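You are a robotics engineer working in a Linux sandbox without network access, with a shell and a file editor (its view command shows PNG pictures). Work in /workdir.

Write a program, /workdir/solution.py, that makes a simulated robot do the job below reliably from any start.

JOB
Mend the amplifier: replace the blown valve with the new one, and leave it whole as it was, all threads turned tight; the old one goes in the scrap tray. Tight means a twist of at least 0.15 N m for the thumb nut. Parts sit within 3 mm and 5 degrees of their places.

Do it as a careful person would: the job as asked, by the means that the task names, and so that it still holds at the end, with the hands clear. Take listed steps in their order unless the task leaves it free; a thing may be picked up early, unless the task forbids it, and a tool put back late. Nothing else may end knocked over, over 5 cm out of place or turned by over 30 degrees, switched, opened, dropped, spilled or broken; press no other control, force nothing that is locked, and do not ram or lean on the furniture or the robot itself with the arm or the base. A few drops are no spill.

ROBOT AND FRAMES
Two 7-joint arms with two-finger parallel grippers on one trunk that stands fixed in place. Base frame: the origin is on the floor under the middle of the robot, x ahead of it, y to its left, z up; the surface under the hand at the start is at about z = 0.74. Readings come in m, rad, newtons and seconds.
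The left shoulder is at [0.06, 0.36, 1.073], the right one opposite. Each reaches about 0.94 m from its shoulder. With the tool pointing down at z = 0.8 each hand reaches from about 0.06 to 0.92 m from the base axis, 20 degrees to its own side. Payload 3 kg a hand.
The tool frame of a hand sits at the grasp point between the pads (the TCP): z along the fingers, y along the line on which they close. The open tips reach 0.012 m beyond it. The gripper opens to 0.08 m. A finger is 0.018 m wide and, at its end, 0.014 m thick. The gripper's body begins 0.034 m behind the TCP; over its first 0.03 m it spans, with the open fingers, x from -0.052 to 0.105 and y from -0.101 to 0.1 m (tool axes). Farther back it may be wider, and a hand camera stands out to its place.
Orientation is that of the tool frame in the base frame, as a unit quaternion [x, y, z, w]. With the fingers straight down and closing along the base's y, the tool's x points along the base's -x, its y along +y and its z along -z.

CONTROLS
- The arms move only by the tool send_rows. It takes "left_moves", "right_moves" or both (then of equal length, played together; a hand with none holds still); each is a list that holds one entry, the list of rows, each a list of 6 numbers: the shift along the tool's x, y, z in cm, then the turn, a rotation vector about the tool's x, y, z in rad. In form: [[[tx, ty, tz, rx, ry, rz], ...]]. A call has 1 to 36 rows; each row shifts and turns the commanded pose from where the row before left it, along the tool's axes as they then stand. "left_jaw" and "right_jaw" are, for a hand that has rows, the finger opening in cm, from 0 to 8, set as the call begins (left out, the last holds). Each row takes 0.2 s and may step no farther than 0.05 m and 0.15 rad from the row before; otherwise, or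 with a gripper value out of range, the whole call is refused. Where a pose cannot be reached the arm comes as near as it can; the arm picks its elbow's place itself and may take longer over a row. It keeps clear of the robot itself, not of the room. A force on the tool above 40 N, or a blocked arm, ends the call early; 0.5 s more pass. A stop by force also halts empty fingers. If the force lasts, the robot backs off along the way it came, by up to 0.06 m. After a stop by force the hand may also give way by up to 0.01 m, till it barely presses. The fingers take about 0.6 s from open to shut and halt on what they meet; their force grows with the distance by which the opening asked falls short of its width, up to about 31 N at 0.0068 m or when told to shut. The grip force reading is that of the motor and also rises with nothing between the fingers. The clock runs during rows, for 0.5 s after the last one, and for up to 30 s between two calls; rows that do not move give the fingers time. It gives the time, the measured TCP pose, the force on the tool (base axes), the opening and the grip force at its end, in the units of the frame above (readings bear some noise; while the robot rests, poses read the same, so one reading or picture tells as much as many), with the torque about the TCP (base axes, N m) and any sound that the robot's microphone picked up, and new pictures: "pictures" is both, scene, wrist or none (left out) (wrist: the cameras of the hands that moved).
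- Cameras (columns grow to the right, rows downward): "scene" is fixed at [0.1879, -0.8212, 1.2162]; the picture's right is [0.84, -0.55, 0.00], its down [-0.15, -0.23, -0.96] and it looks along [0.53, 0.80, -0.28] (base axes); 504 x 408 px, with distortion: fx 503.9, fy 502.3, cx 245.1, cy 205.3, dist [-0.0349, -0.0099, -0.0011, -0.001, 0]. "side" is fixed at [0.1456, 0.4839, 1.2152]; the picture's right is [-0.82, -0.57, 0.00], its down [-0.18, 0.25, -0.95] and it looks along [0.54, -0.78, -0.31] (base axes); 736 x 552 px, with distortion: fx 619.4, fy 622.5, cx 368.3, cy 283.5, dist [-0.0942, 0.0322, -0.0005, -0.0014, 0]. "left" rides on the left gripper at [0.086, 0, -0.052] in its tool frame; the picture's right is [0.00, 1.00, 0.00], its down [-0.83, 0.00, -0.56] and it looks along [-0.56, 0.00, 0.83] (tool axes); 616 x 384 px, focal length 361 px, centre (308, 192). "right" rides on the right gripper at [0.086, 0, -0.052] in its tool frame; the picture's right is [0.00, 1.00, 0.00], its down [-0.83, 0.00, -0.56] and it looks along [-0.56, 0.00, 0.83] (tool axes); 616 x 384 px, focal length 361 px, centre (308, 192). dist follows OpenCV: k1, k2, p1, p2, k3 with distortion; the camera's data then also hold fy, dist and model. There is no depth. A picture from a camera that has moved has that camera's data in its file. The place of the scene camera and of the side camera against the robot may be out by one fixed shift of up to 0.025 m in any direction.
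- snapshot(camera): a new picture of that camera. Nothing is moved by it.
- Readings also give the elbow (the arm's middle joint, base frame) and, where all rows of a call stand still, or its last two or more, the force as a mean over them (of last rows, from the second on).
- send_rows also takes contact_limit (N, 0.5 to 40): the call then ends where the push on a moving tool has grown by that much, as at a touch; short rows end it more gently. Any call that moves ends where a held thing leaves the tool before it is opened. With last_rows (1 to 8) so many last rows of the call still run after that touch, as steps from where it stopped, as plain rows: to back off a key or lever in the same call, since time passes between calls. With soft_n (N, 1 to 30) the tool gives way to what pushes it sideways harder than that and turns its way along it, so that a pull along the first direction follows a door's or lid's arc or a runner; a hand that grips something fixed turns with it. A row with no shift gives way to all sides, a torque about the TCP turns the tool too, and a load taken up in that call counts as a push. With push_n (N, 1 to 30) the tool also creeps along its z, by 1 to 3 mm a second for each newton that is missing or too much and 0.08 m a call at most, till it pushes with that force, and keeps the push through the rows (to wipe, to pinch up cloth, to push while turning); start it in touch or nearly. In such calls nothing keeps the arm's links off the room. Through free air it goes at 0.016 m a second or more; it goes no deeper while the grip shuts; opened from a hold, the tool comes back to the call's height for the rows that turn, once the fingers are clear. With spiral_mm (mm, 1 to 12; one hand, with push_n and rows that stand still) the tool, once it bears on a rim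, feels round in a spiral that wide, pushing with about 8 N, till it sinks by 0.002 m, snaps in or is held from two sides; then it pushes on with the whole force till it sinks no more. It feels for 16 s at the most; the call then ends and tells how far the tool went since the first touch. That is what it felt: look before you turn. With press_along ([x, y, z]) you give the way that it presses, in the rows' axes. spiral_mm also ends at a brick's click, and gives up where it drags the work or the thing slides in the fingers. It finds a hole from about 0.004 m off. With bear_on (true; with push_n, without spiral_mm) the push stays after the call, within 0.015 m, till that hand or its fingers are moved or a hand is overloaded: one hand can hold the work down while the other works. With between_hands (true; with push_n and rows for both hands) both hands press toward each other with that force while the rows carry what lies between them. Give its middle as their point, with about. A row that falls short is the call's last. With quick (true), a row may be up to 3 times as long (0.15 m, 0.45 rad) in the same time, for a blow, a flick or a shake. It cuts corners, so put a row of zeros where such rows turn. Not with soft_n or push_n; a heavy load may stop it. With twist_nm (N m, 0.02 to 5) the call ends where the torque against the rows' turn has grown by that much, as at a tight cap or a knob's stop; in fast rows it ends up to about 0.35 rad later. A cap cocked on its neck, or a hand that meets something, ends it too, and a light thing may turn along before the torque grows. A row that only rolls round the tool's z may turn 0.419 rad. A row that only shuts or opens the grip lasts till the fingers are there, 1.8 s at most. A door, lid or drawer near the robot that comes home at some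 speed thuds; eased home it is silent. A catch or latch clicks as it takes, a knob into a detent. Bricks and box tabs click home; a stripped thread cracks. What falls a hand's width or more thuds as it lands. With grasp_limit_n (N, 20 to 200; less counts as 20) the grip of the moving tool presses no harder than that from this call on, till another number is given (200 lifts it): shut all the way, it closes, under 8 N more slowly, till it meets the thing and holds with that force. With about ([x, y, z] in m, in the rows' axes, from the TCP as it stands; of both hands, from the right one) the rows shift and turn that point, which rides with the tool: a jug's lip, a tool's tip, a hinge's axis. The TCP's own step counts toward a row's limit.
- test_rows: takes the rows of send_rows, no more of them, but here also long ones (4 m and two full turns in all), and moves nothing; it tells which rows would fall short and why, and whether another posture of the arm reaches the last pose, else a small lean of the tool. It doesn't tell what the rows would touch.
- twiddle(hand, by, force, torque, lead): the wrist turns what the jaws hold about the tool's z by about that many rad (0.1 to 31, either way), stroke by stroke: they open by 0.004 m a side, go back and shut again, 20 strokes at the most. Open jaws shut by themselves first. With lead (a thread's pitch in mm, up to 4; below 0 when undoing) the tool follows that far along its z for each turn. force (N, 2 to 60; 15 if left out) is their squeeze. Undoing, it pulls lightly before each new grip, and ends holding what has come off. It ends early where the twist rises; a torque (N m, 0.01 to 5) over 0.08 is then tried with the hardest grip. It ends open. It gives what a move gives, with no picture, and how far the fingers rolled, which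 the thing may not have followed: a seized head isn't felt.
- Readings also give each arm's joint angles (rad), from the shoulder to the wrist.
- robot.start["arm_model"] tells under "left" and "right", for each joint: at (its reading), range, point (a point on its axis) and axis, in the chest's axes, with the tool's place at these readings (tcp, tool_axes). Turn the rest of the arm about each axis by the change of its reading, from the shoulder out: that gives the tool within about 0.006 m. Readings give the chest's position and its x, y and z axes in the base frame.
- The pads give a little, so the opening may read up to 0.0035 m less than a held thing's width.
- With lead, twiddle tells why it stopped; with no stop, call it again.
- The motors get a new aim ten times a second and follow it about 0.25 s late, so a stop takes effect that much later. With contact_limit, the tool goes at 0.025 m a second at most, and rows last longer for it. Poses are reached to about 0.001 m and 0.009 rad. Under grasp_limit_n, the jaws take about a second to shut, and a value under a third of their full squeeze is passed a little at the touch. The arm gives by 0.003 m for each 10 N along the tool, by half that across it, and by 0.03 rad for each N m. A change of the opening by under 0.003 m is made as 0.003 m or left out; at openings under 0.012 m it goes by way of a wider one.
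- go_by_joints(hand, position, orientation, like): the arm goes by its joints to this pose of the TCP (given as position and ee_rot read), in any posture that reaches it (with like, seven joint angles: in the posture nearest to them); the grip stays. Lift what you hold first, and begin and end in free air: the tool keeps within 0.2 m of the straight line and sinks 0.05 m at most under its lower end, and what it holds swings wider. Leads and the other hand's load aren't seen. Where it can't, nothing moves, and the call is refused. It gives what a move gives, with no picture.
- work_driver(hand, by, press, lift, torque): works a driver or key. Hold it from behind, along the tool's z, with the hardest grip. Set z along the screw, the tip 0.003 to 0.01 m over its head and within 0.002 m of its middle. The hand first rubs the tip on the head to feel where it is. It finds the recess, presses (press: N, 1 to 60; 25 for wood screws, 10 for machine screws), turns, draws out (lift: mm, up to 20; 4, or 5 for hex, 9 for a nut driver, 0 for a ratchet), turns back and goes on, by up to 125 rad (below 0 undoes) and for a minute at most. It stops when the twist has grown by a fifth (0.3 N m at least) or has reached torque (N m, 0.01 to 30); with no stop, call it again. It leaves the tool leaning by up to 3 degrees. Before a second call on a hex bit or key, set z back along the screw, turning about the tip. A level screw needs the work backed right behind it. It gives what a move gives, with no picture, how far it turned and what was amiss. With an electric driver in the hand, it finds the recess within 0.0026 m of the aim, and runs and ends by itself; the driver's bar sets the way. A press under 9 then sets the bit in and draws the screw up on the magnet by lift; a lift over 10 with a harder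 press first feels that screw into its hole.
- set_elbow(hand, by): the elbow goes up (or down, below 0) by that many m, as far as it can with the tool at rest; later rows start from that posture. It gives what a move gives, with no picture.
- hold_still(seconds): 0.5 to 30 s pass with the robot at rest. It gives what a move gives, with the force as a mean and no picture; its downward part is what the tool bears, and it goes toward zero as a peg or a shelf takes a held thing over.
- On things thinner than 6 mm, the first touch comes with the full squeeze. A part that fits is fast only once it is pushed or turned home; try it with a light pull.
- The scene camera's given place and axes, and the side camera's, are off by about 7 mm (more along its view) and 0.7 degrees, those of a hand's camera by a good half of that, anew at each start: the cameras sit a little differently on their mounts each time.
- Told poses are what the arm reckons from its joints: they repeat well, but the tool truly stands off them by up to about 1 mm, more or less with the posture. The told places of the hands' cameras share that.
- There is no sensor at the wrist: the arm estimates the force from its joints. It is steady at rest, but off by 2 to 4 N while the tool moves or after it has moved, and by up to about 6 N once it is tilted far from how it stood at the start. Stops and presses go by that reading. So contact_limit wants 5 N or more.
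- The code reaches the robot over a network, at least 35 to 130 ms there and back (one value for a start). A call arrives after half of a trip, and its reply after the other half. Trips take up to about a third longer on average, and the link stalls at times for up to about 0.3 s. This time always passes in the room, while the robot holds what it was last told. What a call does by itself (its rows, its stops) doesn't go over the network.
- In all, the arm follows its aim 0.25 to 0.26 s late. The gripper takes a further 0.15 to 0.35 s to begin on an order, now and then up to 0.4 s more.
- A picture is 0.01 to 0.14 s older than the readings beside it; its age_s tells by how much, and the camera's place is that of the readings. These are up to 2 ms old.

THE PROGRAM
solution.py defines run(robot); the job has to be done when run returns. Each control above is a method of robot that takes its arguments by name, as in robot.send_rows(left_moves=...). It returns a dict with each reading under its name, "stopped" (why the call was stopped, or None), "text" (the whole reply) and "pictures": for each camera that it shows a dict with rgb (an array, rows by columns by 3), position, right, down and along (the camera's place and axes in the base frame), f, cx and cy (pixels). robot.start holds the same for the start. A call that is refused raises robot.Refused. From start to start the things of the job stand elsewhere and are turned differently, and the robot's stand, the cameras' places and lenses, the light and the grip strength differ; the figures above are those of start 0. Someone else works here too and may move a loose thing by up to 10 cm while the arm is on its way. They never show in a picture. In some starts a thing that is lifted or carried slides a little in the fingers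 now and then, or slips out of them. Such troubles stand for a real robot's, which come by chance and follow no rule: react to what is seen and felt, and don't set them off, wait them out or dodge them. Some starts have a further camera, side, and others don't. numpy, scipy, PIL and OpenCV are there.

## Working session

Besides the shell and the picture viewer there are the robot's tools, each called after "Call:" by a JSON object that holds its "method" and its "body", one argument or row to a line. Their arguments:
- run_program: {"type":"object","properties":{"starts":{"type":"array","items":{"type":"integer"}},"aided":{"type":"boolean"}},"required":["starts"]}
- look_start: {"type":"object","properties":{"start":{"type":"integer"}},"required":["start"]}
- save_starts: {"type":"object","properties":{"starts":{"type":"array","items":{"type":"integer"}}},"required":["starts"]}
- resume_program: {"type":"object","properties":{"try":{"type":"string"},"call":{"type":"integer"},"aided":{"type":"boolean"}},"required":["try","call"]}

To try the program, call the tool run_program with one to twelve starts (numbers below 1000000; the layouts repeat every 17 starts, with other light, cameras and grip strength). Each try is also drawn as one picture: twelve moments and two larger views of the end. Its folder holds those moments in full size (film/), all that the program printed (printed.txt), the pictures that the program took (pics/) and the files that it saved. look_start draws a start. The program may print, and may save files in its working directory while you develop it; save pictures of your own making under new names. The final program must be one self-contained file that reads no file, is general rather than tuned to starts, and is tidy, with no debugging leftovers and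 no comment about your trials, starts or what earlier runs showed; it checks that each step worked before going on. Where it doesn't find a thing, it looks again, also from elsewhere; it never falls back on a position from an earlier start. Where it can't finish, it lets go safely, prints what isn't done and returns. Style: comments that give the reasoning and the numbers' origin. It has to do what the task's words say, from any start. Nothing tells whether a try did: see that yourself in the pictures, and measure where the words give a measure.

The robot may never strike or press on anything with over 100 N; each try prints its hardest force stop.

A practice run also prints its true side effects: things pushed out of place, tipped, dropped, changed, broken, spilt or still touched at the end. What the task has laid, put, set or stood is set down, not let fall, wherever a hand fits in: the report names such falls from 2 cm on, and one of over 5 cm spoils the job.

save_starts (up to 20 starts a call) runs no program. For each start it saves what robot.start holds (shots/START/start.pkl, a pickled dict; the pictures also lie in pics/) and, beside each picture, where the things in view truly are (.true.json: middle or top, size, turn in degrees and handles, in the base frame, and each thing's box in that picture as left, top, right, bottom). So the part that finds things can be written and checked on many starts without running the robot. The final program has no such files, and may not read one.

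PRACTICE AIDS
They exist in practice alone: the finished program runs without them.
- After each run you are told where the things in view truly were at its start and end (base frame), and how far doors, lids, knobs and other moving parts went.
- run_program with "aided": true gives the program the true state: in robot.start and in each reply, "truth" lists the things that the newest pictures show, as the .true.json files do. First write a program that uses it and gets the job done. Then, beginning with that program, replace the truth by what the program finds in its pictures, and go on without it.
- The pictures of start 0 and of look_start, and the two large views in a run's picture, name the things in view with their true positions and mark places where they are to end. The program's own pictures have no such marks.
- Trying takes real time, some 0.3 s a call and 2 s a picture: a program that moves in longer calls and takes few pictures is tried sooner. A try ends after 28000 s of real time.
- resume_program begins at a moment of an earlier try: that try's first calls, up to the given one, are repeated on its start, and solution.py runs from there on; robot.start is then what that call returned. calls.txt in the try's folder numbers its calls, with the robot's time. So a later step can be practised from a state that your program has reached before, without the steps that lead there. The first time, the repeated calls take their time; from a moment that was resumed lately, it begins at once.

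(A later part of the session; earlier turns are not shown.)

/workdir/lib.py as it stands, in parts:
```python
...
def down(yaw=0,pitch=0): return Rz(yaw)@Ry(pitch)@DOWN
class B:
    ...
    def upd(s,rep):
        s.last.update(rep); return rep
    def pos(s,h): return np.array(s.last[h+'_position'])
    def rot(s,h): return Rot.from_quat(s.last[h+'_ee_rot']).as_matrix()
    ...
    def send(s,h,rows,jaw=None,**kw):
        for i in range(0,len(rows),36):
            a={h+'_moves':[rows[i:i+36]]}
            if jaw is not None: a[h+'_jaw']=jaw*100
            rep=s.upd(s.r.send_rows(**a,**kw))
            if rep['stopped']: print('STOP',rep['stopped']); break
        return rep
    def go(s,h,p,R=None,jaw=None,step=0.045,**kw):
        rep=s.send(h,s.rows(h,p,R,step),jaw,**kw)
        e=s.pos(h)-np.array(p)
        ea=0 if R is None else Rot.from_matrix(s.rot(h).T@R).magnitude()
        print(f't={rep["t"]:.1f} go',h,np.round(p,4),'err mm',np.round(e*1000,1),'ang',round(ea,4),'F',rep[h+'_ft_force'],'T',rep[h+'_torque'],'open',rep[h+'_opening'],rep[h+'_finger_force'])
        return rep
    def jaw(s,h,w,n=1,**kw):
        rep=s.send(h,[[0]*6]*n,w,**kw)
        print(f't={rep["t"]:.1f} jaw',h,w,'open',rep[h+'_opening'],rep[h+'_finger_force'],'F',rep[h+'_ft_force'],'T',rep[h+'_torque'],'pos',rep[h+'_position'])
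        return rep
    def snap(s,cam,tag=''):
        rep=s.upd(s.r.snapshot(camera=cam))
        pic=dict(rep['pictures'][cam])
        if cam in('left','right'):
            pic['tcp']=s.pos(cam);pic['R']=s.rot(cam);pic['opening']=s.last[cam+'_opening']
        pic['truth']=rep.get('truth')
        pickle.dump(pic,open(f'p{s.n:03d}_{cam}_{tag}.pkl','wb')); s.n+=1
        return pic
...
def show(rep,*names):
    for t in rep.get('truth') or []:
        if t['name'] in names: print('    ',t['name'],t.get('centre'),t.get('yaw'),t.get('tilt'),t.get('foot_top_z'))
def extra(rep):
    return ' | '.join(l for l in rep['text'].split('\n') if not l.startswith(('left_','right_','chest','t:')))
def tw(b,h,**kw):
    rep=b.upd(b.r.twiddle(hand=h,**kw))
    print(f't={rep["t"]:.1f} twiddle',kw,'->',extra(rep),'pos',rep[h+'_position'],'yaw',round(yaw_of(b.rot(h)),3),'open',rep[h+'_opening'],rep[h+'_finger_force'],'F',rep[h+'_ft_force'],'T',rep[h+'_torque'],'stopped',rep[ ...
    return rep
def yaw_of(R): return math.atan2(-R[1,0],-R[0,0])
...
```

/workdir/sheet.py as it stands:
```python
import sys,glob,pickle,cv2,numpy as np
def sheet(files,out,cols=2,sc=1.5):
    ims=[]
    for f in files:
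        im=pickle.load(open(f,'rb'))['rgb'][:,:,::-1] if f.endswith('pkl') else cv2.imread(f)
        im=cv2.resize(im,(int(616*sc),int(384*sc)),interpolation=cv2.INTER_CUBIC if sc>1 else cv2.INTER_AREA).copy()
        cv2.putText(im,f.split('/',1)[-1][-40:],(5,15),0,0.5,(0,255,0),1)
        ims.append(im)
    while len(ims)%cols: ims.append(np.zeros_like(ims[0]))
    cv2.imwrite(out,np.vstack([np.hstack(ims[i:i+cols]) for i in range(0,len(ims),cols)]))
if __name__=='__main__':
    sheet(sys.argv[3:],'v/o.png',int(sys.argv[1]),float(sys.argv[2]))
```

Call:
{"method": "resume_program", "body": {
  "try": "runs/005_start0",
  "call": 72,
  "aided": true
}}

```text
start 0: the program ran to its end; ended at 713 s after 60 calls; force stops 0; side effects: wj valve blown is still touched; picture: runs/007_start0/film.png
truly, at the start (base frame, m): valve retainer middle [0.706, -0.195, 0.884], turned -90.0 degrees; valve cage middle [0.706, -0.195, 0.864], turned -90.0 degrees; valve middle [0.706, -0.15, 0.837], turned -90.0 degrees; valve middle [0.554, -0.271, 0.794], turned -101.0 degrees; thumb nut middle [0.706, -0.195, 0.895], turned -90.0 degrees; thumb nut middle [0.706, -0.094, 0.922], turned -90.0 degrees; thumb nut middle [0.706, -0.296, 0.922], turned -90.0 degrees; blown valve middle [0.706, -0.24, 0.837], turned -90.0 degrees; scrap top [0.565, -0.108, 0.744], turned -78.0 degrees; valve holder middle [0.554, -0.271, 0.751], turned -101.0 degrees; diffuser block middle [0.591, -0.483, 0.781], turned -96.0 degrees; diffuser block middle [0.515, -0.485, 0.757], turned -90.0 degrees; scrap tray middle [0.565, -0.108, 0.757], turned -78.0 degrees; diffuser block middle [0.667, -0.483, 0.781], turned -91.0 degrees; diffuser block middle [0.515, -0.56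, 0.757], turned -84.0 degrees; diffuser block middle [0.588, -0.56, 0.769], turned -87.0 degrees
truly, at the end (base frame, m): valve retainer middle [0.475, 0.232, 0.744], turned -89.0 degrees; valve cage middle [0.511, 0.124, 0.814], turned 178.0 degrees; valve middle [0.706, -0.15, 0.837], turned -90.0 degrees; valve middle [0.554, -0.271, 0.794], turned -101.0 degrees; thumb nut middle [0.478, -0.2, 0.747], turned 84.0 degrees; thumb nut middle [0.563, -0.368, 0.747], turned 94.0 degrees; thumb nut middle [0.5, -0.37, 0.747], turned 87.0 degrees; blown valve middle [0.706, -0.24, 0.861], turned -90.0 degrees; scrap top [0.565, -0.108, 0.744], turned -78.0 degrees; valve amplifier middle [0.743, -0.195, 0.832], turned -90.0 degrees; valve holder middle [0.554, -0.271, 0.751], turned -101.0 degrees; scrap tray middle [0.565, -0.108, 0.757], turned -78.0 degrees; diffuser block middle [0.743, -0.48, 0.793], turned -95.0 degrees; diffuser block middle [0.667, -0.483, 0.781], turned -91.0 degrees; amplifier leaflet middle [0.977, -0.192, 0.873], turned -85.0 degrees; diffuser block middle [0.819, -0.48, 0.793], turned -92.0 degrees
0.0548 0.0
     valve retainer [0.475, 0.232, 0.744] -89.0 0 [0.74, 0.748]
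t=686.1 go right [ 0.706 -0.195  1.05 ] err mm [-1.3  0.7  1.2] ang 0.0053 F [-0.1, -3.0, -0.7] T [0.25, 0.17, 0.23] open 0.0548 0.1
t=689.0 go right [ 0.7048 -0.1955  1.0514] err mm [ 0.  -0.1  0.2] ang 0.0072 F [-1.5, -1.1, 0.2] T [0.13, 0.01, -0.07] open 0.0548 0.0
t=690.0 go right [ 0.6963 -0.195   0.9685] err mm [-0.1  0.1 -0.4] ang 0.0045 F [-0.3, -2.6, 1.8] T [0.18, -0.07, 0.03] open 0.0596 0.0
t=691.0 go right [ 0.706 -0.24   1.   ] err mm [ 0.5 -0.1  0.8] ang 0.0082 F [-1.6, -0.9, -1.3] T [0.21, -0.04, 0.22] open 0.0596 0.0
t=694.4 go right [ 0.7062 -0.2394  1.0006] err mm [ 0.1 -0.5 -0.2] ang 0.0069 F [-0.3, -1.8, -0.9] T [0.18, -0.08, 0.22] open 0.0596 0.0
t=695.4 go right [ 0.706 -0.24   0.92 ] err mm [-0.8  0.9  0.2] ang 0.0049 F [-0.6, -1.5, 0.8] T [0.09, -0.06, 0.26] open 0.0497 0.0
t=698.3 go right [ 0.706 -0.24   0.866] err mm [0.4 0.1 0.8] ang 0.0053 F [1.2, 0.1, 1.4] T [0.1, 0.04, 0.19] open 0.0497 0.1
t=700.1 jaw right 0 open 0.0282 31.3 F [0.3, -1.1, 0.5] T [0.3, -0.03, 0.14] pos [0.7061, -0.24, 0.8664]
[ 0.706  -0.24    0.8664] [1.2, -1.5, -8.2] 0.0282 right joints allow a turn about the tool's z of: [0.873, -5.934] | stops so far: 1, the hardest at 58 N
[ 0.7069 -0.2401  0.8718] [0.0, -1.7, -1.0] 0.0279 right joints allow a turn about the tool's z of: [0.873, -5.934] | heard: pop | stops so far: 1, the hardest at 58 N
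[ 0.7064 -0.24    0.8749] [-0.8, -1.9, -2.4] 0.0279 right joints allow a turn about the tool's z of: [0.873, -5.934] | stops so far: 1, the hardest at 58 N
[ 0.7065 -0.2402  0.8779] [-1.2, -1.3, -2.1] 0.0279 right joints allow a turn about the tool's z of: [0.873, -5.934] | stops so far: 1, the hardest at 58 N
[ 0.7066 -0.2402  0.8805] [-1.0, -2.1, -3.2] 0.0279 right joints allow a turn about the tool's z of: [0.873, -5.934] | stops so far: 1, the hardest at 58 N
[ 0.7064 -0.2402  0.8841] [-1.0, -3.3, -3.5] 0.0279 right joints allow a turn about the tool's z of: [0.873, -5.934] | stops so far: 1, the hardest at 58 N
[ 0.7064 -0.2401  0.887 ] [1.1, -2.9, -2.5] 0.0279 right joints allow a turn about the tool's z of: [0.873, -5.934] | stops so far: 1, the hardest at 58 N
[ 0.7061 -0.2401  0.8902] [0.5, -1.7, -2.1] 0.0279 right joints allow a turn about the tool's z of: [0.873, -5.934] | stops so far: 1, the hardest at 58 N
     blown valve [0.706, -0.24, 0.861] -90.0 0 [0.815, 0.908]
     valve amplifier [0.743, -0.195, 0.832] -90.0 0 [0.74, 0.925]
```

```bash
cd /workdir; cut -c1-230 runs/007_start0/printed.txt | head -34; tail -2 runs/007_start0/calls.txt;  python3 sheet.py 3 1.0 runs/007_start0/p*.pkl
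```

```text
t=439.0 go right [ 0.706 -0.195  0.972] err mm [0.3 0.4 0.5] ang 0.0063 F [-1.0, -1.2, -1.2] T [-0.05, -0.07, 0.16] open 0.04 0.1
t=439.8 go right [ 0.706 -0.195  0.932] err mm [0.1 0.  0.5] ang 0.0045 F [-0.8, -2.2, 2.5] T [0.18, -0.14, 0.09] open 0.04 0.2
t=441.2 go right [ 0.706 -0.195  0.902] err mm [-0.7 -0.1 -0.6] ang 0.0 F [-0.8, -1.6, 0.2] T [0.28, -0.13, 0.2] open 0.04 0.2
t=507.9 twiddle {'by': -31, 'force': 30, 'lead': -1.0} -> stops so far: 1, the hardest at 58 N | fingers rolled: -16.581 | strokes: 6 pos [0.7057, -0.1946, 0.9038] yaw -2.277 open 0.0383 0.1 F [-0.5, -2.2, -0.6] T [0.17, -0.12, 0.
t=581.3 twiddle {'by': -31, 'force': 30, 'lead': -1.0} -> stops so far: 1, the hardest at 58 N | fingers rolled: -15.708 | strokes: 6 pos [0.706, -0.1944, 0.9064] yaw -2.274 open 0.0383 0.1 F [-0.4, -1.9, 0.0] T [0.21, 0.01, 0.25]
t=611.9 twiddle {'by': -31, 'force': 30, 'lead': -1.0} -> stops so far: 1, the hardest at 58 N | fingers rolled: -6.283 | strokes: 3 | stopped: it has come off its thread and is still held pos [0.7058, -0.1947, 0.9132] yaw -2.268 
t=612.9 go right [ 0.7058 -0.1947  0.9932] err mm [-0.6  0.2  0.2] ang 0 F [0.2, -1.2, -1.9] T [0.12, 0.13, 0.25] open 0.0242 30.9
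t=616.5 go right [ 0.7057 -0.1948  0.9929] err mm [0.  0.3 0.4] ang 0.0082 F [-0.9, -1.3, -0.5] T [0.05, 0.03, 0.11] open 0.0242 31.3
t=618.3 go right [ 0.478 -0.2    1.   ] err mm [-0.1 -0.1 -0.9] ang 0.0049 F [-1.0, -1.8, -1.4] T [0.38, -0.03, 0.0] open 0.0242 31.5
t=620.6 go right [ 0.478 -0.2    0.774] err mm [1.1 0.1 1.3] ang 0.006 F [0.0, -2.4, 1.1] T [0.22, -0.02, 0.06] open 0.024 30.9
STOP stopped in row 14 (right hand): the force on the tool changed by as much as was asked; the commanded pose now lies on the row's line, as far along as the tool got
t=623.9 go right [ 0.478 -0.2    0.749] err mm [-0.2  0.9  5.6] ang 0.006 F [-0.4, -3.6, 1.4] T [0.32, 0.0, 0.04] open 0.024 31.0
t=625.2 jaw right 0.045 open 0.0451 0.1 F [0.4, -2.4, -0.7] T [0.27, 0.13, 0.06] pos [0.4779, -0.1991, 0.7546]
t=627.0 go right [ 0.478 -0.2    1.   ] err mm [-0.1 -0.4 -0.4] ang 0.002 F [-0.6, -0.8, -1.2] T [-0.13, 0.09, -0.05] open 0.0451 0.0
t=628.7 go right [ 0.6963 -0.195   0.9685] err mm [-0.4  1.2 -1.5] ang 0.0035 F [0.1, -2.3, -1.3] T [0.17, 0.04, 0.14] open 0.0601 0.0
t=629.7 go right [ 0.706 -0.195  1.   ] err mm [ 0.2 -0.3  2. ] ang 0.002 F [-1.2, -1.2, 0.6] T [0.11, -0.2, 0.03] open 0.0601 0.1
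t=631.9 go right [ 0.7064 -0.195   1.0016] err mm [ 0.  -0.7 -0.4] ang 0.013 F [0.2, -1.8, 0.8] T [0.21, 0.12, 0.27] open 0.0601 0.0
t=633.0 go right [ 0.706 -0.195  0.93 ] err mm [0.4 0.9 0.5] ang 0.0042 F [0.2, -1.6, 0.2] T [0.13, -0.09, 0.1] open 0.0601 0.1
t=635.4 go right [ 0.706 -0.195  0.887] err mm [ 0.  -0.1  0.5] ang 0.0065 F [0.3, -1.9, 0.6] T [0.22, 0.1, 0.28] open 0.0601 0.1
t=637.1 jaw right 0 open 0.0337 31.0 F [-1.0, -1.9, 0.4] T [0.3, -0.01, 0.16] pos [0.7058, -0.1955, 0.8875]
t=638.0 go right [ 0.706 -0.195  0.895] err mm [ 0.2  0.6 -0.1] ang 0.0071 F [-1.7, -0.9, -1.6] T [0.08, -0.1, 0.1] open 0.0337 31.0
t=638.9 go right [ 0.706 -0.195  0.91 ] err mm [-0.3 -0.3 -0.6] ang 0.0028 F [-0.4, 0.1, -2.6] T [-0.04, -0.12, 0.12] open 0.0337 30.5
t=640.3 go right [ 0.706 -0.195  1.05 ] err mm [-0.3 -0.3  0.4] ang 0.0035 F [-0.8, -1.2, -1.7] T [0.14, -0.18, 0.12] open 0.0337 30.9
     valve retainer [0.706, -0.196, 1.047] -90.0 0 [1.042, 1.051]
t=645.3 go right [0.45 0.28 1.05] err mm [ 26.3 -50.1  -0.4] ang 0.0085 F [-0.3, -2.5, -1.3] T [0.13, 0.06, -0.04] open 0.0337 31.2
t=646.1 go right [0.45  0.28  0.767] err mm [ 25.5 -49.7 281.5] ang 0.0069 F [0.4, -1.8, 0.3] T [0.01, 0.12, -0.07] open 0.0337 31.3
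t=680.6 go right [0.45  0.28  0.742] err mm [ 24.9 -47.6 292.9] ang 0.0069 F [0.0, -1.6, 0.2] T [0.06, -0.11, -0.02] open 0.0337 31.2
t=681.8 jaw right 0.055 open 0.0548 0.1 F [0.0, -1.7, 0.6] T [0.07, -0.1, -0.02] pos [0.4749, 0.2324, 1.0349]
t=682.5 go right [0.45 0.28 1.05] err mm [ 24.9 -47.6 -15.1] ang 0.0069 F [0.0, -1.6, 0.6] T [0.07, -0.1, -0.02] open 0.0548 0.0
     valve retainer [0.475, 0.232, 0.744] -89.0 0 [0.74, 0.748]
t=686.1 go right [ 0.706 -0.195  1.05 ] err mm [-1.3  0.7  1.2] ang 0.0053 F [-0.1, -3.0, -0.7] T [0.25, 0.17, 0.23] open 0.0548 0.1
t=689.0 go right [ 0.7048 -0.1955  1.0514] err mm [ 0.  -0.1  0.2] ang 0.0072 F [-1.5, -1.1, 0.2] T [0.13, 0.01, -0.07] open 0.0548 0.0
t=690.0 go right [ 0.6963 -0.195   0.9685] err mm [-0.1  0.1 -0.4] ang 0.0045 F [-0.3, -2.6, 1.8] T [0.18, -0.07, 0.03] open 0.0596 0.0
t=691.0 go right [ 0.706 -0.24   1.   ] err mm [ 0.5 -0.1  0.8] ang 0.0082 F [-1.6, -0.9, -1.3] T [0.21, -0.04, 0.22] open 0.0596 0.0
131 712.8 s send_rows
132 712.9 s snapshot
```

View /workdir/v/o.png

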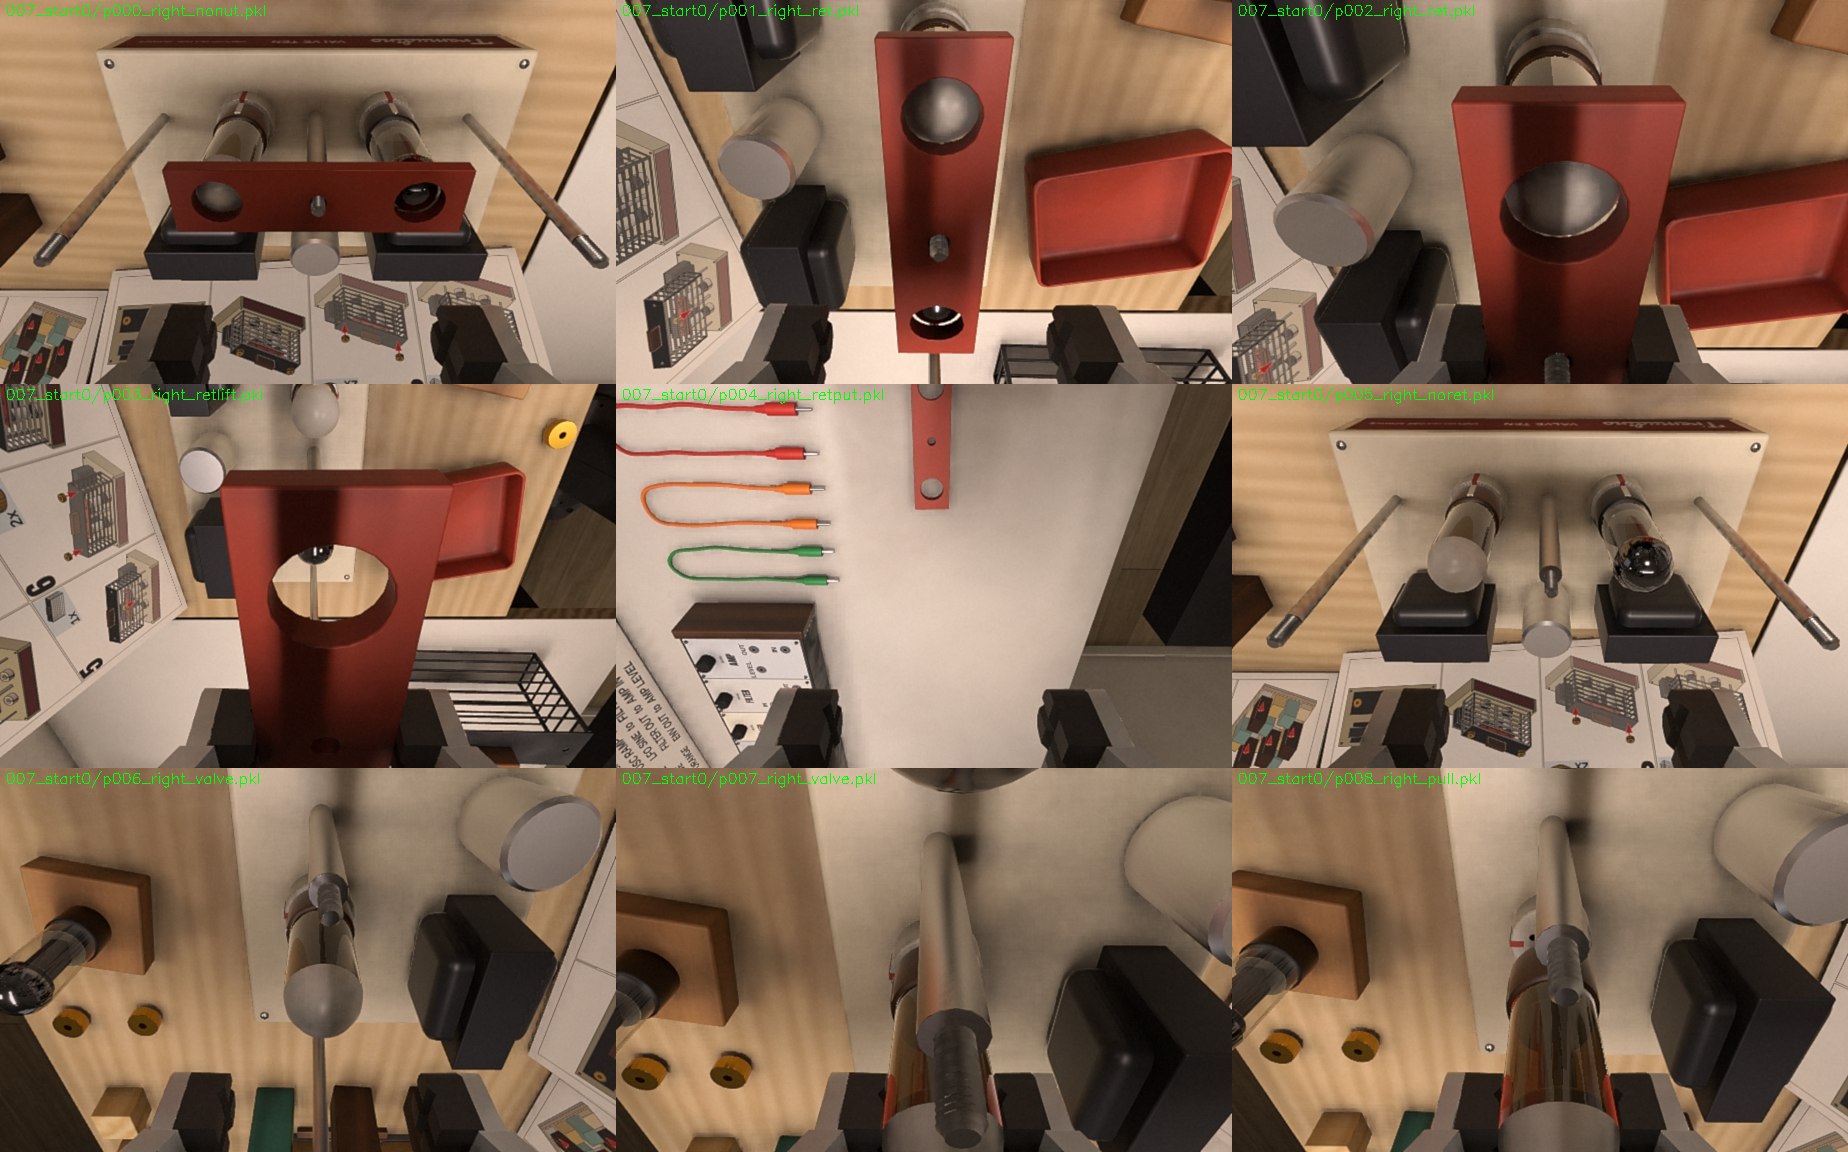

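```bash
cd /workdir; for r in 003 004 005 006 007; do ls -l --time-style=full-iso runs/${r}_start0/{solution.py,film.png,p0*.pkl} | awk '{print $7,$9}' | sort | cut -c1-8,19-; done
```

```text
00:00:00 runs/003_start0/film.png
16:37:48 runs/003_start0/solution.py
16:37:52 runs/003_start0/p000_right_above.pkl
16:37:54 runs/003_start0/p001_right_at.pkl
16:38:43 runs/003_start0/p002_right_tw.pkl
16:39:41 runs/003_start0/p003_right_tw.pkl
16:40:29 runs/003_start0/p004_right_tw.pkl
16:41:11 runs/003_start0/p005_right_tw.pkl
16:41:11 runs/003_start0/p006_right_up.pkl
00:00:00 runs/004_start0/film.png
16:42:08 runs/004_start0/solution.py
16:46:32 runs/004_start0/p000_right_tw.pkl
16:46:33 runs/004_start0/p001_right_up.pkl
00:00:00 runs/005_start0/film.png
16:48:23 runs/005_start0/solution.py
16:50:22 runs/005_start0/p000_right_held.pkl
16:50:34 runs/005_start0/p001_right_put.pkl
16:54:22 runs/005_start0/p002_right_nonuts.pkl
16:54:23 runs/005_start0/p003_right_nonuts.pkl
16:54:26 runs/005_start0/p004_right_handle.pkl
16:54:29 runs/005_start0/p005_right_handle.pkl
16:54:36 runs/005_start0/p006_right_lift.pkl
16:54:48 runs/005_start0/p007_right_cageput.pkl
16:54:50 runs/005_start0/p008_right_open.pkl
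16:54:51 runs/005_start0/p009_right_open.pkl
00:00:00 runs/006_start0/film.png
16:56:04 runs/006_start0/solution.py
17:02:45 runs/006_start0/p000_scene_.pkl
17:02:46 runs/006_start0/p001_scene_.pkl
17:02:49 runs/006_start0/p002_scene_.pkl
00:00:00 runs/007_start0/film.png
17:04:00 runs/007_start0/solution.py
17:06:53 runs/007_start0/p000_right_nonut.pkl
17:06:56 runs/007_start0/p001_right_ret.pkl
17:06:59 runs/007_start0/p002_right_ret.pkl
17:07:03 runs/007_start0/p003_right_retlift.pkl
17:07:43 runs/007_start0/p004_right_retput.pkl
17:07:47 runs/007_start0/p005_right_noret.pkl
17:07:50 runs/007_start0/p006_right_valve.pkl
17:07:53 runs/007_start0/p007_right_valve.pkl
17:08:02 runs/007_start0/p008_right_pull.pkl
```

```bash
cd /workdir; cat >> lib.py <<'E'
def roll(b,h,a,jaw=None,per=0.418,pre=0,dz=0,**kw):
    n=int(np.ceil(abs(a)/per))
    rows=[[0,0,0,0,0,0]]*pre+[[0,0,dz*100/n,0,0,a/n]]*n
    q0=b.last[h+'_joint angles'][6]
    rep=b.send(h,rows,jaw,**kw)
    print(f't={rep["t"]:.1f} roll {a:.2f} q7 {q0}->{rep[h+"_joint angles"][6]} pos',rep[h+'_position'],'open',rep[h+'_opening'],rep[h+'_finger_force'],'F',rep[h+'_ft_force'],'T',rep[h+'_torque'],extra(rep)[50:])
    return rep
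def q7(b,h): return b.last[h+'_joint angles'][6]
def still(b,h,s=0.5):
    rep=b.upd(b.r.hold_still(seconds=s))
    print(f't={rep["t"]:.1f} still pos',rep[h+'_position'],'open',rep[h+'_opening'],rep[h+'_finger_force'],'F',rep[h+'_ft_force'],rep.get(h+'_mean force'),'T',rep[h+'_torque'],extra(rep)[50:])
    return rep
E
cat > solution.py <<'E'
import sys,os
sys.path.insert(0,'/workdir')
from lib import *
def run(robot):
    b=B(robot)
    h='right'
    cx,cy=0.706,-0.195
    b.go('left',[0.3,0.5,1.15],down())
    p=np.array([cx,cy-0.101,0.929])
    b.go(h,p+[0,0,0.04],down(),jaw=0.036)
    b.go(h,p,down(),step=0.01)
    for i in range(9):
        roll(b,h,1.95-q7(b,h),jaw=0.036,pre=3 if i else 0)
        b.jaw(h,0)
        roll(b,h,-3.5-q7(b,h))
        if i>=5:
            z=b.pos(h)[2]
            b.send(h,[[0,0,-0.3,0,0,0]]); print('pull',b.pos(h)[2]-z,b.last[h+'_ft_force'])
            if b.pos(h)[2]-z>0.002: break
            b.send(h,[[0,0,0.3,0,0,0]])
        b.send(h,[[0,0,-0.087,0,0,0]])
    b.go(h,b.pos(h)+[0,0,0.03])
    show(b.snap(h,'up'),'thumb nut')
    still(b,h)
E
```

```text
(no output)
```

Call:
{"method": "run_program", "body": {
  "starts": [0],
  "aided": true
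}}

```text
start 0: the program ran to its end; ended at 83 s after 42 calls; force stops 0; side effects: wj amp nut is still touched; picture: runs/008_start0/film.png
truly, at the start (base frame, m): valve retainer middle [0.706, -0.195, 0.884], turned -90.0 degrees; valve cage middle [0.706, -0.195, 0.864], turned -90.0 degrees; valve middle [0.706, -0.15, 0.837], turned -90.0 degrees; valve middle [0.554, -0.271, 0.794], turned -101.0 degrees; thumb nut middle [0.706, -0.195, 0.895], turned -90.0 degrees; thumb nut middle [0.706, -0.094, 0.922], turned -90.0 degrees; thumb nut middle [0.706, -0.296, 0.922], turned -90.0 degrees; blown valve middle [0.706, -0.24, 0.837], turned -90.0 degrees; scrap top [0.565, -0.108, 0.744], turned -78.0 degrees; valve holder middle [0.554, -0.271, 0.751], turned -101.0 degrees; diffuser block middle [0.591, -0.483, 0.781], turned -96.0 degrees; diffuser block middle [0.515, -0.485, 0.757], turned -90.0 degrees; scrap tray middle [0.565, -0.108, 0.757], turned -78.0 degrees; diffuser block middle [0.667, -0.483, 0.781], turned -91.0 degrees; diffuser block middle [0.515, -0.56, 0.757], turned -84.0 degrees; diffuser block middle [0.588, -0.56, 0.769], turned -87.0 degrees
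truly, at the end (base frame, m): valve retainer middle [0.706, -0.195, 0.884], turned -90.0 degrees; valve cage middle [0.706, -0.195, 0.864], turned -90.0 degrees; valve middle [0.706, -0.15, 0.837], turned -90.0 degrees; valve middle [0.554, -0.271, 0.794], turned -101.0 degrees; thumb nut middle [0.706, -0.195, 0.895], turned -90.0 degrees; thumb nut middle [0.706, -0.094, 0.922], turned -90.0 degrees; thumb nut middle [0.706, -0.295, 0.96], turned 114.0 degrees; blown valve middle [0.706, -0.24, 0.837], turned -90.0 degrees; scrap top [0.565, -0.108, 0.744], turned -78.0 degrees; valve amplifier middle [0.743, -0.195, 0.832], turned -90.0 degrees; diffuser block middle [0.743, -0.48, 0.793], turned -95.0 degrees; valve holder middle [0.554, -0.271, 0.751], turned -101.0 degrees; diffuser block middle [0.667, -0.483, 0.781], turned -91.0 degrees; diffuser block middle [0.819, -0.48, 0.793], turned -92.0 degrees; diffuser block middle [0.591, -0.483, 0.781], turned -96.0 degrees; amplifier leaflet middle [0.977, -0.192, 0.873], turned -85.0 degrees
-3.2, -0.5] T [0.14, 0.04, -0.02] 5.585, -0.698]
t=36.3 roll 5.14 q7 -3.189->1.639 pos [0.7059, -0.2951, 0.9311] open 0.0363 0.0 F [-2.1, -2.5, 0.0] T [0.16, -0.34, 0.17] 0.524, -5.934]
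t=37.4 jaw right 0 open 0.0242 30.9 F [-3.7, -1.5, 1.6] T [0.02, -0.28, 0.18] pos [0.706, -0.2953, 0.9312]
t=40.7 roll -5.13 q7 1.634->-3.171 pos [0.7064, -0.2955, 0.9316] open 0.0242 30.1 F [1.6, -1.1, 1.6] T [0.36, 0.26, 0.02] 5.585, -0.698]
t=45.7 roll 5.12 q7 -3.171->1.63 pos [0.7066, -0.2955, 0.9312] open 0.0363 0.1 F [-1.4, -2.8, 0.3] T [0.28, -0.11, -0.02] 0.524, -5.76]
t=46.8 jaw right 0 open 0.0238 30.8 F [-3.9, -1.6, 0.2] T [0.17, -0.11, -0.03] pos [0.7063, -0.2952, 0.9324]
t=50.0 roll -5.13 q7 1.628->-3.187 pos [0.7062, -0.2955, 0.9332] open 0.0238 31.0 F [-1.2, -2.6, 2.7] T [0.2, 0.27, 0.15] 5.585, -0.698]
t=54.8 roll 5.13 q7 -3.185->1.632 pos [0.7066, -0.2951, 0.9334] open 0.0356 0.1 F [-1.0, -1.9, -0.1] T [0.25, -0.26, 0.1] 0.524, -5.934]
t=56.1 jaw right 0 open 0.0235 30.9 F [-3.4, -1.8, -0.5] T [0.21, -0.27, 0.12] pos [0.7061, -0.2952, 0.9333]
t=59.3 roll -5.13 q7 1.627->-3.176 pos [0.7065, -0.2952, 0.934] open 0.0235 31.0 F [-1.5, -1.5, 1.8] T [0.06, -0.01, 0.14] 5.585, -0.698]
pull 0.0 [0.0, -1.2, -5.0]
t=65.8 roll 5.12 q7 -3.173->1.632 pos [0.7064, -0.2957, 0.9336] open 0.0356 0.1 F [-0.7, -1.7, -0.1] T [0.2, -0.08, 0.11] 0.524, -5.934]
t=66.8 jaw right 0 open 0.0242 30.7 F [-1.0, -1.3, -0.1] T [0.15, -0.08, 0.09] pos [0.7062, -0.2954, 0.9337]
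t=69.9 roll -5.13 q7 1.63->-3.178 pos [0.706, -0.2954, 0.9344] open 0.0242 31.5 F [-1.1, -1.7, -0.2] T [0.14, -0.01, 0.29] 5.585, -0.698]
pull 0.0 [0.2, -0.3, -4.9]
t=76.4 roll 5.12 q7 -3.175->1.635 pos [0.7066, -0.2951, 0.935] open 0.0361 0.0 F [-0.6, -3.0, -0.5] T [0.22, -0.1, 0.05] 0.524, -5.76]
t=77.6 jaw right 0 open 0.0242 31.1 F [-1.3, -2.7, -0.7] T [0.26, -0.17, 0.06] pos [0.7062, -0.2948, 0.9349]
t=80.8 roll -5.13 q7 1.63->-3.194 pos [0.7068, -0.2948, 0.9351] open 0.0242 30.7 F [0.3, -1.3, -0.1] T [0.07, 0.22, 0.05] 5.585, -0.698]
pull 0.0023999999999999577 [-0.9, -2.5, -0.3]
t=82.3 go right [ 0.7067 -0.2949  0.9675] err mm [ 0.  -0.9 -0.5] ang 0 F [-1.2, -1.8, -0.6] T [0.04, -0.22, 0.11] open 0.0242 30.7
     thumb nut [0.706, -0.195, 0.895] -90.0 0 [0.888, 0.902]
     thumb nut [0.706, -0.094, 0.922] -90.0 0 [0.915, 0.929]
     thumb nut [0.706, -0.296, 0.96] 113.0 0 [0.953, 0.967]
t=83.4 still pos [0.7066, -0.2949, 0.967] open 0.0242 31.2 F [-1.4, -1.7, -0.2] [-1.34, -1.65, -0.17] T [0.05, -0.26, 0.04]
```

```bash
cd /workdir; cut -c1-200 runs/008_start0/printed.txt; tail -1 runs/008_start0/calls.txt
```

```text
t=2.8 go left [0.3  0.5  1.15] err mm [-0.6  0.   0.4] ang 0.0063 F [0.2, 0.5, 0.3] T [0.0, -0.04, 0.21] open 0.0801 0.1
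t=4.8 go right [ 0.706 -0.296  0.969] err mm [-0.3 -1.   0.5] ang 0.002 F [-1.0, -1.5, 0.1] T [0.08, -0.24, 0.12] open 0.0359 0.0
t=6.3 go right [ 0.706 -0.296  0.929] err mm [ 0.3  0.9 -0.7] ang 0.0082 F [-0.4, -2.2, 0.6] T [0.22, -0.06, 0.16] open 0.0359 0.0
t=7.9 roll 1.82 q7 0.134->1.843 pos [0.7065, -0.2954, 0.9282] open 0.0359 0.1 F [-0.8, -0.7, 0.6] T [0.01, -0.12, 0.0] 0.698, -6.109]
t=9.1 jaw right 0 open 0.0238 30.9 F [-1.7, -0.3, 0.8] T [0.07, 0.1, -0.01] pos [0.7062, -0.2956, 0.9284]
t=12.2 roll -5.34 q7 1.843->-3.175 pos [0.706, -0.2957, 0.9291] open 0.0238 30.8 F [-3.1, -3.7, 3.4] T [-0.06, 0.14, -0.03] 5.585, -0.698]
t=17.6 roll 5.12 q7 -3.173->1.625 pos [0.7066, -0.2954, 0.9289] open 0.0356 0.0 F [-0.1, -1.3, -1.5] T [0.11, -0.1, 0.04] 0.524, -5.934]
t=18.8 jaw right 0 open 0.024 31.4 F [-2.0, -1.5, -1.3] T [0.12, -0.03, -0.02] pos [0.7062, -0.2954, 0.9288]
t=21.9 roll -5.12 q7 1.621->-3.163 pos [0.7063, -0.2953, 0.9298] open 0.024 31.1 F [-0.7, -1.9, 0.8] T [0.12, -0.21, -0.02] 5.585, -0.698]
t=27.0 roll 5.11 q7 -3.161->1.625 pos [0.7067, -0.2944, 0.9302] open 0.0361 0.0 F [0.2, -1.6, -0.5] T [0.1, 0.05, 0.01] 0.524, -5.76]
t=28.1 jaw right 0 open 0.0242 31.1 F [-1.5, -2.8, -0.4] T [0.11, 0.08, 0.04] pos [0.7062, -0.2957, 0.93]
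t=31.3 roll -5.12 q7 1.621->-3.189 pos [0.7058, -0.2956, 0.9308] open 0.0242 30.9 F [-2.2, -3.2, -0.5] T [0.14, 0.04, -0.02] 5.585, -0.698]
t=36.3 roll 5.14 q7 -3.189->1.639 pos [0.7059, -0.2951, 0.9311] open 0.0363 0.0 F [-2.1, -2.5, 0.0] T [0.16, -0.34, 0.17] 0.524, -5.934]
t=37.4 jaw right 0 open 0.0242 30.9 F [-3.7, -1.5, 1.6] T [0.02, -0.28, 0.18] pos [0.706, -0.2953, 0.9312]
t=40.7 roll -5.13 q7 1.634->-3.171 pos [0.7064, -0.2955, 0.9316] open 0.0242 30.1 F [1.6, -1.1, 1.6] T [0.36, 0.26, 0.02] 5.585, -0.698]
t=45.7 roll 5.12 q7 -3.171->1.63 pos [0.7066, -0.2955, 0.9312] open 0.0363 0.1 F [-1.4, -2.8, 0.3] T [0.28, -0.11, -0.02] 0.524, -5.76]
t=46.8 jaw right 0 open 0.0238 30.8 F [-3.9, -1.6, 0.2] T [0.17, -0.11, -0.03] pos [0.7063, -0.2952, 0.9324]
t=50.0 roll -5.13 q7 1.628->-3.187 pos [0.7062, -0.2955, 0.9332] open 0.0238 31.0 F [-1.2, -2.6, 2.7] T [0.2, 0.27, 0.15] 5.585, -0.698]
t=54.8 roll 5.13 q7 -3.185->1.632 pos [0.7066, -0.2951, 0.9334] open 0.0356 0.1 F [-1.0, -1.9, -0.1] T [0.25, -0.26, 0.1] 0.524, -5.934]
t=56.1 jaw right 0 open 0.0235 30.9 F [-3.4, -1.8, -0.5] T [0.21, -0.27, 0.12] pos [0.7061, -0.2952, 0.9333]
t=59.3 roll -5.13 q7 1.627->-3.176 pos [0.7065, -0.2952, 0.934] open 0.0235 31.0 F [-1.5, -1.5, 1.8] T [0.06, -0.01, 0.14] 5.585, -0.698]
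pull 0.0 [0.0, -1.2, -5.0]
t=65.8 roll 5.12 q7 -3.173->1.632 pos [0.7064, -0.2957, 0.9336] open 0.0356 0.1 F [-0.7, -1.7, -0.1] T [0.2, -0.08, 0.11] 0.524, -5.934]
t=66.8 jaw right 0 open 0.0242 30.7 F [-1.0, -1.3, -0.1] T [0.15, -0.08, 0.09] pos [0.7062, -0.2954, 0.9337]
t=69.9 roll -5.13 q7 1.63->-3.178 pos [0.706, -0.2954, 0.9344] open 0.0242 31.5 F [-1.1, -1.7, -0.2] T [0.14, -0.01, 0.29] 5.585, -0.698]
pull 0.0 [0.2, -0.3, -4.9]
t=76.4 roll 5.12 q7 -3.175->1.635 pos [0.7066, -0.2951, 0.935] open 0.0361 0.0 F [-0.6, -3.0, -0.5] T [0.22, -0.1, 0.05] 0.524, -5.76]
t=77.6 jaw right 0 open 0.0242 31.1 F [-1.3, -2.7, -0.7] T [0.26, -0.17, 0.06] pos [0.7062, -0.2948, 0.9349]
t=80.8 roll -5.13 q7 1.63->-3.194 pos [0.7068, -0.2948, 0.9351] open 0.0242 30.7 F [0.3, -1.3, -0.1] T [0.07, 0.22, 0.05] 5.585, -0.698]
pull 0.0023999999999999577 [-0.9, -2.5, -0.3]
t=82.3 go right [ 0.7067 -0.2949  0.9675] err mm [ 0.  -0.9 -0.5] ang 0 F [-1.2, -1.8, -0.6] T [0.04, -0.22, 0.11] open 0.0242 30.7
     thumb nut [0.706, -0.195, 0.895] -90.0 0 [0.888, 0.902]
     thumb nut [0.706, -0.094, 0.922] -90.0 0 [0.915, 0.929]
     thumb nut [0.706, -0.296, 0.96] 113.0 0 [0.953, 0.967]
t=83.4 still pos [0.7066, -0.2949, 0.967] open 0.0242 31.2 F [-1.4, -1.7, -0.2] [-1.34, -1.65, -0.17] T [0.05, -0.26, 0.04] 
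42 83.4 s hold_still
```

```bash
cd /workdir; cat > solution.py <<'E'
import sys,os
sys.path.insert(0,'/workdir')
from lib import *
def run(robot):
    b=B(robot)
    h='right'
    cx,cy=0.706,-0.195
    p=np.array([cx,cy-0.101,0.929])
    R=b.rot(h); Y=yaw_of(R)
    b.go(h,p+[0,0,0.015],down(Y))
    b.go(h,p+[0,0,0.0],down(Y),step=0.001,contact_limit=6)
    still(b,h)
    show(b.snap(h,'touch'),'thumb nut')
    for i in range(6):
        if i:
            roll(b,h,-3.5-q7(b,h),jaw=0.036,pre=3)
            b.jaw(h,0)
        else: b.send(h,[[0,0,0.15,0,0,0]])
        roll(b,h,1.95-q7(b,h),twist_nm=0.2)
        if i<2:
            z=b.pos(h)[2]
            b.send(h,[[0,0,-0.45,0,0,0]]); print('pull',b.pos(h)[2]-z,b.last[h+'_ft_force'])
            b.send(h,[[0,0,0.45 if b.pos(h)[2]-z>0.002 else 0.3,0,0,0]])
        b.send(h,[[0,0,0.08,0,0,0]])
        show(b.snap(h,'st'),'thumb nut')
    rep=tw(b,h,by=12,force=15,lead=1.0,torque=0.25)
    print(rep['text'])
    show(b.snap(h,'st'),'thumb nut')
E
```

```text
(no output)
```

Call:
{"method": "resume_program", "body": {
  "try": "runs/008_start0",
  "call": 42,
  "aided": true
}}

```text
start 0: the program ran to its end; ended at 182 s after 39 calls; force stops 0; side effects: none; picture: runs/009_start0/film.png
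truly, at the start (base frame, m): valve retainer middle [0.706, -0.195, 0.884], turned -90.0 degrees; valve cage middle [0.706, -0.195, 0.864], turned -90.0 degrees; valve middle [0.706, -0.15, 0.837], turned -90.0 degrees; valve middle [0.554, -0.271, 0.794], turned -101.0 degrees; thumb nut middle [0.706, -0.195, 0.895], turned -90.0 degrees; thumb nut middle [0.706, -0.094, 0.922], turned -90.0 degrees; thumb nut middle [0.706, -0.296, 0.922], turned -90.0 degrees; blown valve middle [0.706, -0.24, 0.837], turned -90.0 degrees; scrap top [0.565, -0.108, 0.744], turned -78.0 degrees; valve holder middle [0.554, -0.271, 0.751], turned -101.0 degrees; diffuser block middle [0.591, -0.483, 0.781], turned -96.0 degrees; diffuser block middle [0.515, -0.485, 0.757], turned -90.0 degrees; scrap tray middle [0.565, -0.108, 0.757], turned -78.0 degrees; diffuser block middle [0.667, -0.483, 0.781], turned -91.0 degrees; diffuser block middle [0.515, -0.56, 0.757], turned -84.0 degrees; diffuser block middle [0.588, -0.56, 0.769], turned -87.0 degrees
truly, at the end (base frame, m): valve retainer middle [0.706, -0.195, 0.884], turned -90.0 degrees; valve cage middle [0.706, -0.195, 0.864], turned -90.0 degrees; valve middle [0.706, -0.15, 0.837], turned -90.0 degrees; valve middle [0.554, -0.271, 0.794], turned -101.0 degrees; thumb nut middle [0.706, -0.195, 0.895], turned -90.0 degrees; thumb nut middle [0.706, -0.094, 0.922], turned -90.0 degrees; thumb nut middle [0.706, -0.296, 0.922], turned -24.0 degrees; blown valve middle [0.706, -0.24, 0.837], turned -90.0 degrees; scrap top [0.565, -0.108, 0.744], turned -78.0 degrees; valve amplifier middle [0.743, -0.195, 0.832], turned -90.0 degrees; diffuser block middle [0.743, -0.48, 0.793], turned -95.0 degrees; valve holder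 middle [0.554, -0.271, 0.751], turned -101.0 degrees; diffuser block middle [0.667, -0.483, 0.781], turned -91.0 degrees; diffuser block middle [0.819, -0.48, 0.793], turned -92.0 degrees; diffuser block middle [0.591, -0.483, 0.781], turned -96.0 degrees; scrap tray middle [0.565, -0.108, 0.757], turned -78.0 degrees
35 31.0 F [0.6, -3.2, -0.7] T [0.11, 0.13, 0.11] pos [0.7057, -0.2955, 0.9337]
t=131.9 roll 5.15 q7 -3.197->1.642 pos [0.7061, -0.296, 0.933] open 0.0235 31.0 F [2.7, -3.5, -0.2] T [0.23, -0.18, 0.15] 0.524, -5.934]
     thumb nut [0.706, -0.195, 0.895] -90.0 0 [0.888, 0.902]
     thumb nut [0.706, -0.094, 0.922] -90.0 0 [0.915, 0.929]
     thumb nut [0.706, -0.296, 0.924] -19.0 0 [0.917, 0.931]
t=137.1 roll -5.14 q7 1.641->-3.197 pos [0.7059, -0.2951, 0.9327] open 0.0356 0.1 F [-0.2, -2.2, -0.7] T [0.23, -0.11, -0.1] 5.934, -0.698]
t=138.1 jaw right 0 open 0.0238 30.8 F [0.2, -3.6, -0.8] T [0.15, -0.12, -0.06] pos [0.7056, -0.2956, 0.933]
STOP stopped in row 3 (right hand): the torque grew by the amount asked; the commanded pose is now the measured one
t=139.2 roll 5.15 q7 -3.196->-2.641 pos [0.7056, -0.2952, 0.9329] open 0.0238 30.9 F [0.2, -4.0, 0.2] T [0.05, 0.2, 0.09] 5.061, -1.396] | stopped in row 3 (right hand): the torque grew by the amount asked; the commanded pose is now the measured one
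     thumb nut [0.706, -0.195, 0.895] -90.0 0 [0.888, 0.902]
     thumb nut [0.706, -0.094, 0.922] -90.0 0 [0.915, 0.929]
     thumb nut [0.706, -0.296, 0.924] -54.0 0 [0.917, 0.931]
t=181.7 twiddle {'by': 12, 'force': 15, 'lead': 1.0, 'torque': 0.25} -> fingers rolled: 12.008 | strokes: 5 pos [0.7061, -0.2954, 0.9314] yaw 0.34 open 0.0378 0.0 F [0.1, -1.4, -0.3] T [0.14, -0.06, 0.06] stopped None ['stopped', 'text', 't', 'fingers rolled', 'strokes', 'truth', 'pictures']
t: 181.7
left_position: [0.2995, 0.5002, 1.1503]
left_ee_rot: [0.0, 1.0, 0.0, 0.0]
left_ft_force: [-1.6, 0.8, -1.1]
left_mean force: [-1.56, 0.84, -1.0]
left_torque: [-0.05, -0.09, -0.14]
left_opening: 0.0801
left_finger_force: 0.1
left_joint angles: [0.311, -1.133, -0.548, 2.599, -0.492, 1.607, 0.038]
left_elbow: [-0.1711, 0.479, 1.2709]
right_position: [0.7061, -0.2954, 0.9314]
right_ee_rot: [-0.169, 0.986, 0.001, -0.003]
right_ft_force: [0.1, -1.4, -0.3]
right_mean force: [0.09, -1.34, -0.3]
right_torque: [0.14, -0.06, 0.06]
right_opening: 0.0378
right_finger_force: 0.0
right_joint angles: [0.028, 0.461, 0.079, 1.801, -0.042, 0.887, -0.215]
right_elbow: [0.2741, -0.348, 1.3199]
chest position: [-0.0001, 0.0, 1.0731]
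chest axes: [[1.0, 0.0, 0.0], [0.0, 1.0, 0.0], [0.0, 0.0, 1.0]]
fingers rolled: 12.008
strokes: 5
     thumb nut [0.706, -0.195, 0.895] -90.0 0 [0.888, 0.902]
     thumb nut [0.706, -0.094, 0.922] -90.0 0 [0.915, 0.929]
     thumb nut [0.706, -0.296, 0.922] -24.0 0 [0.915, 0.929]
```

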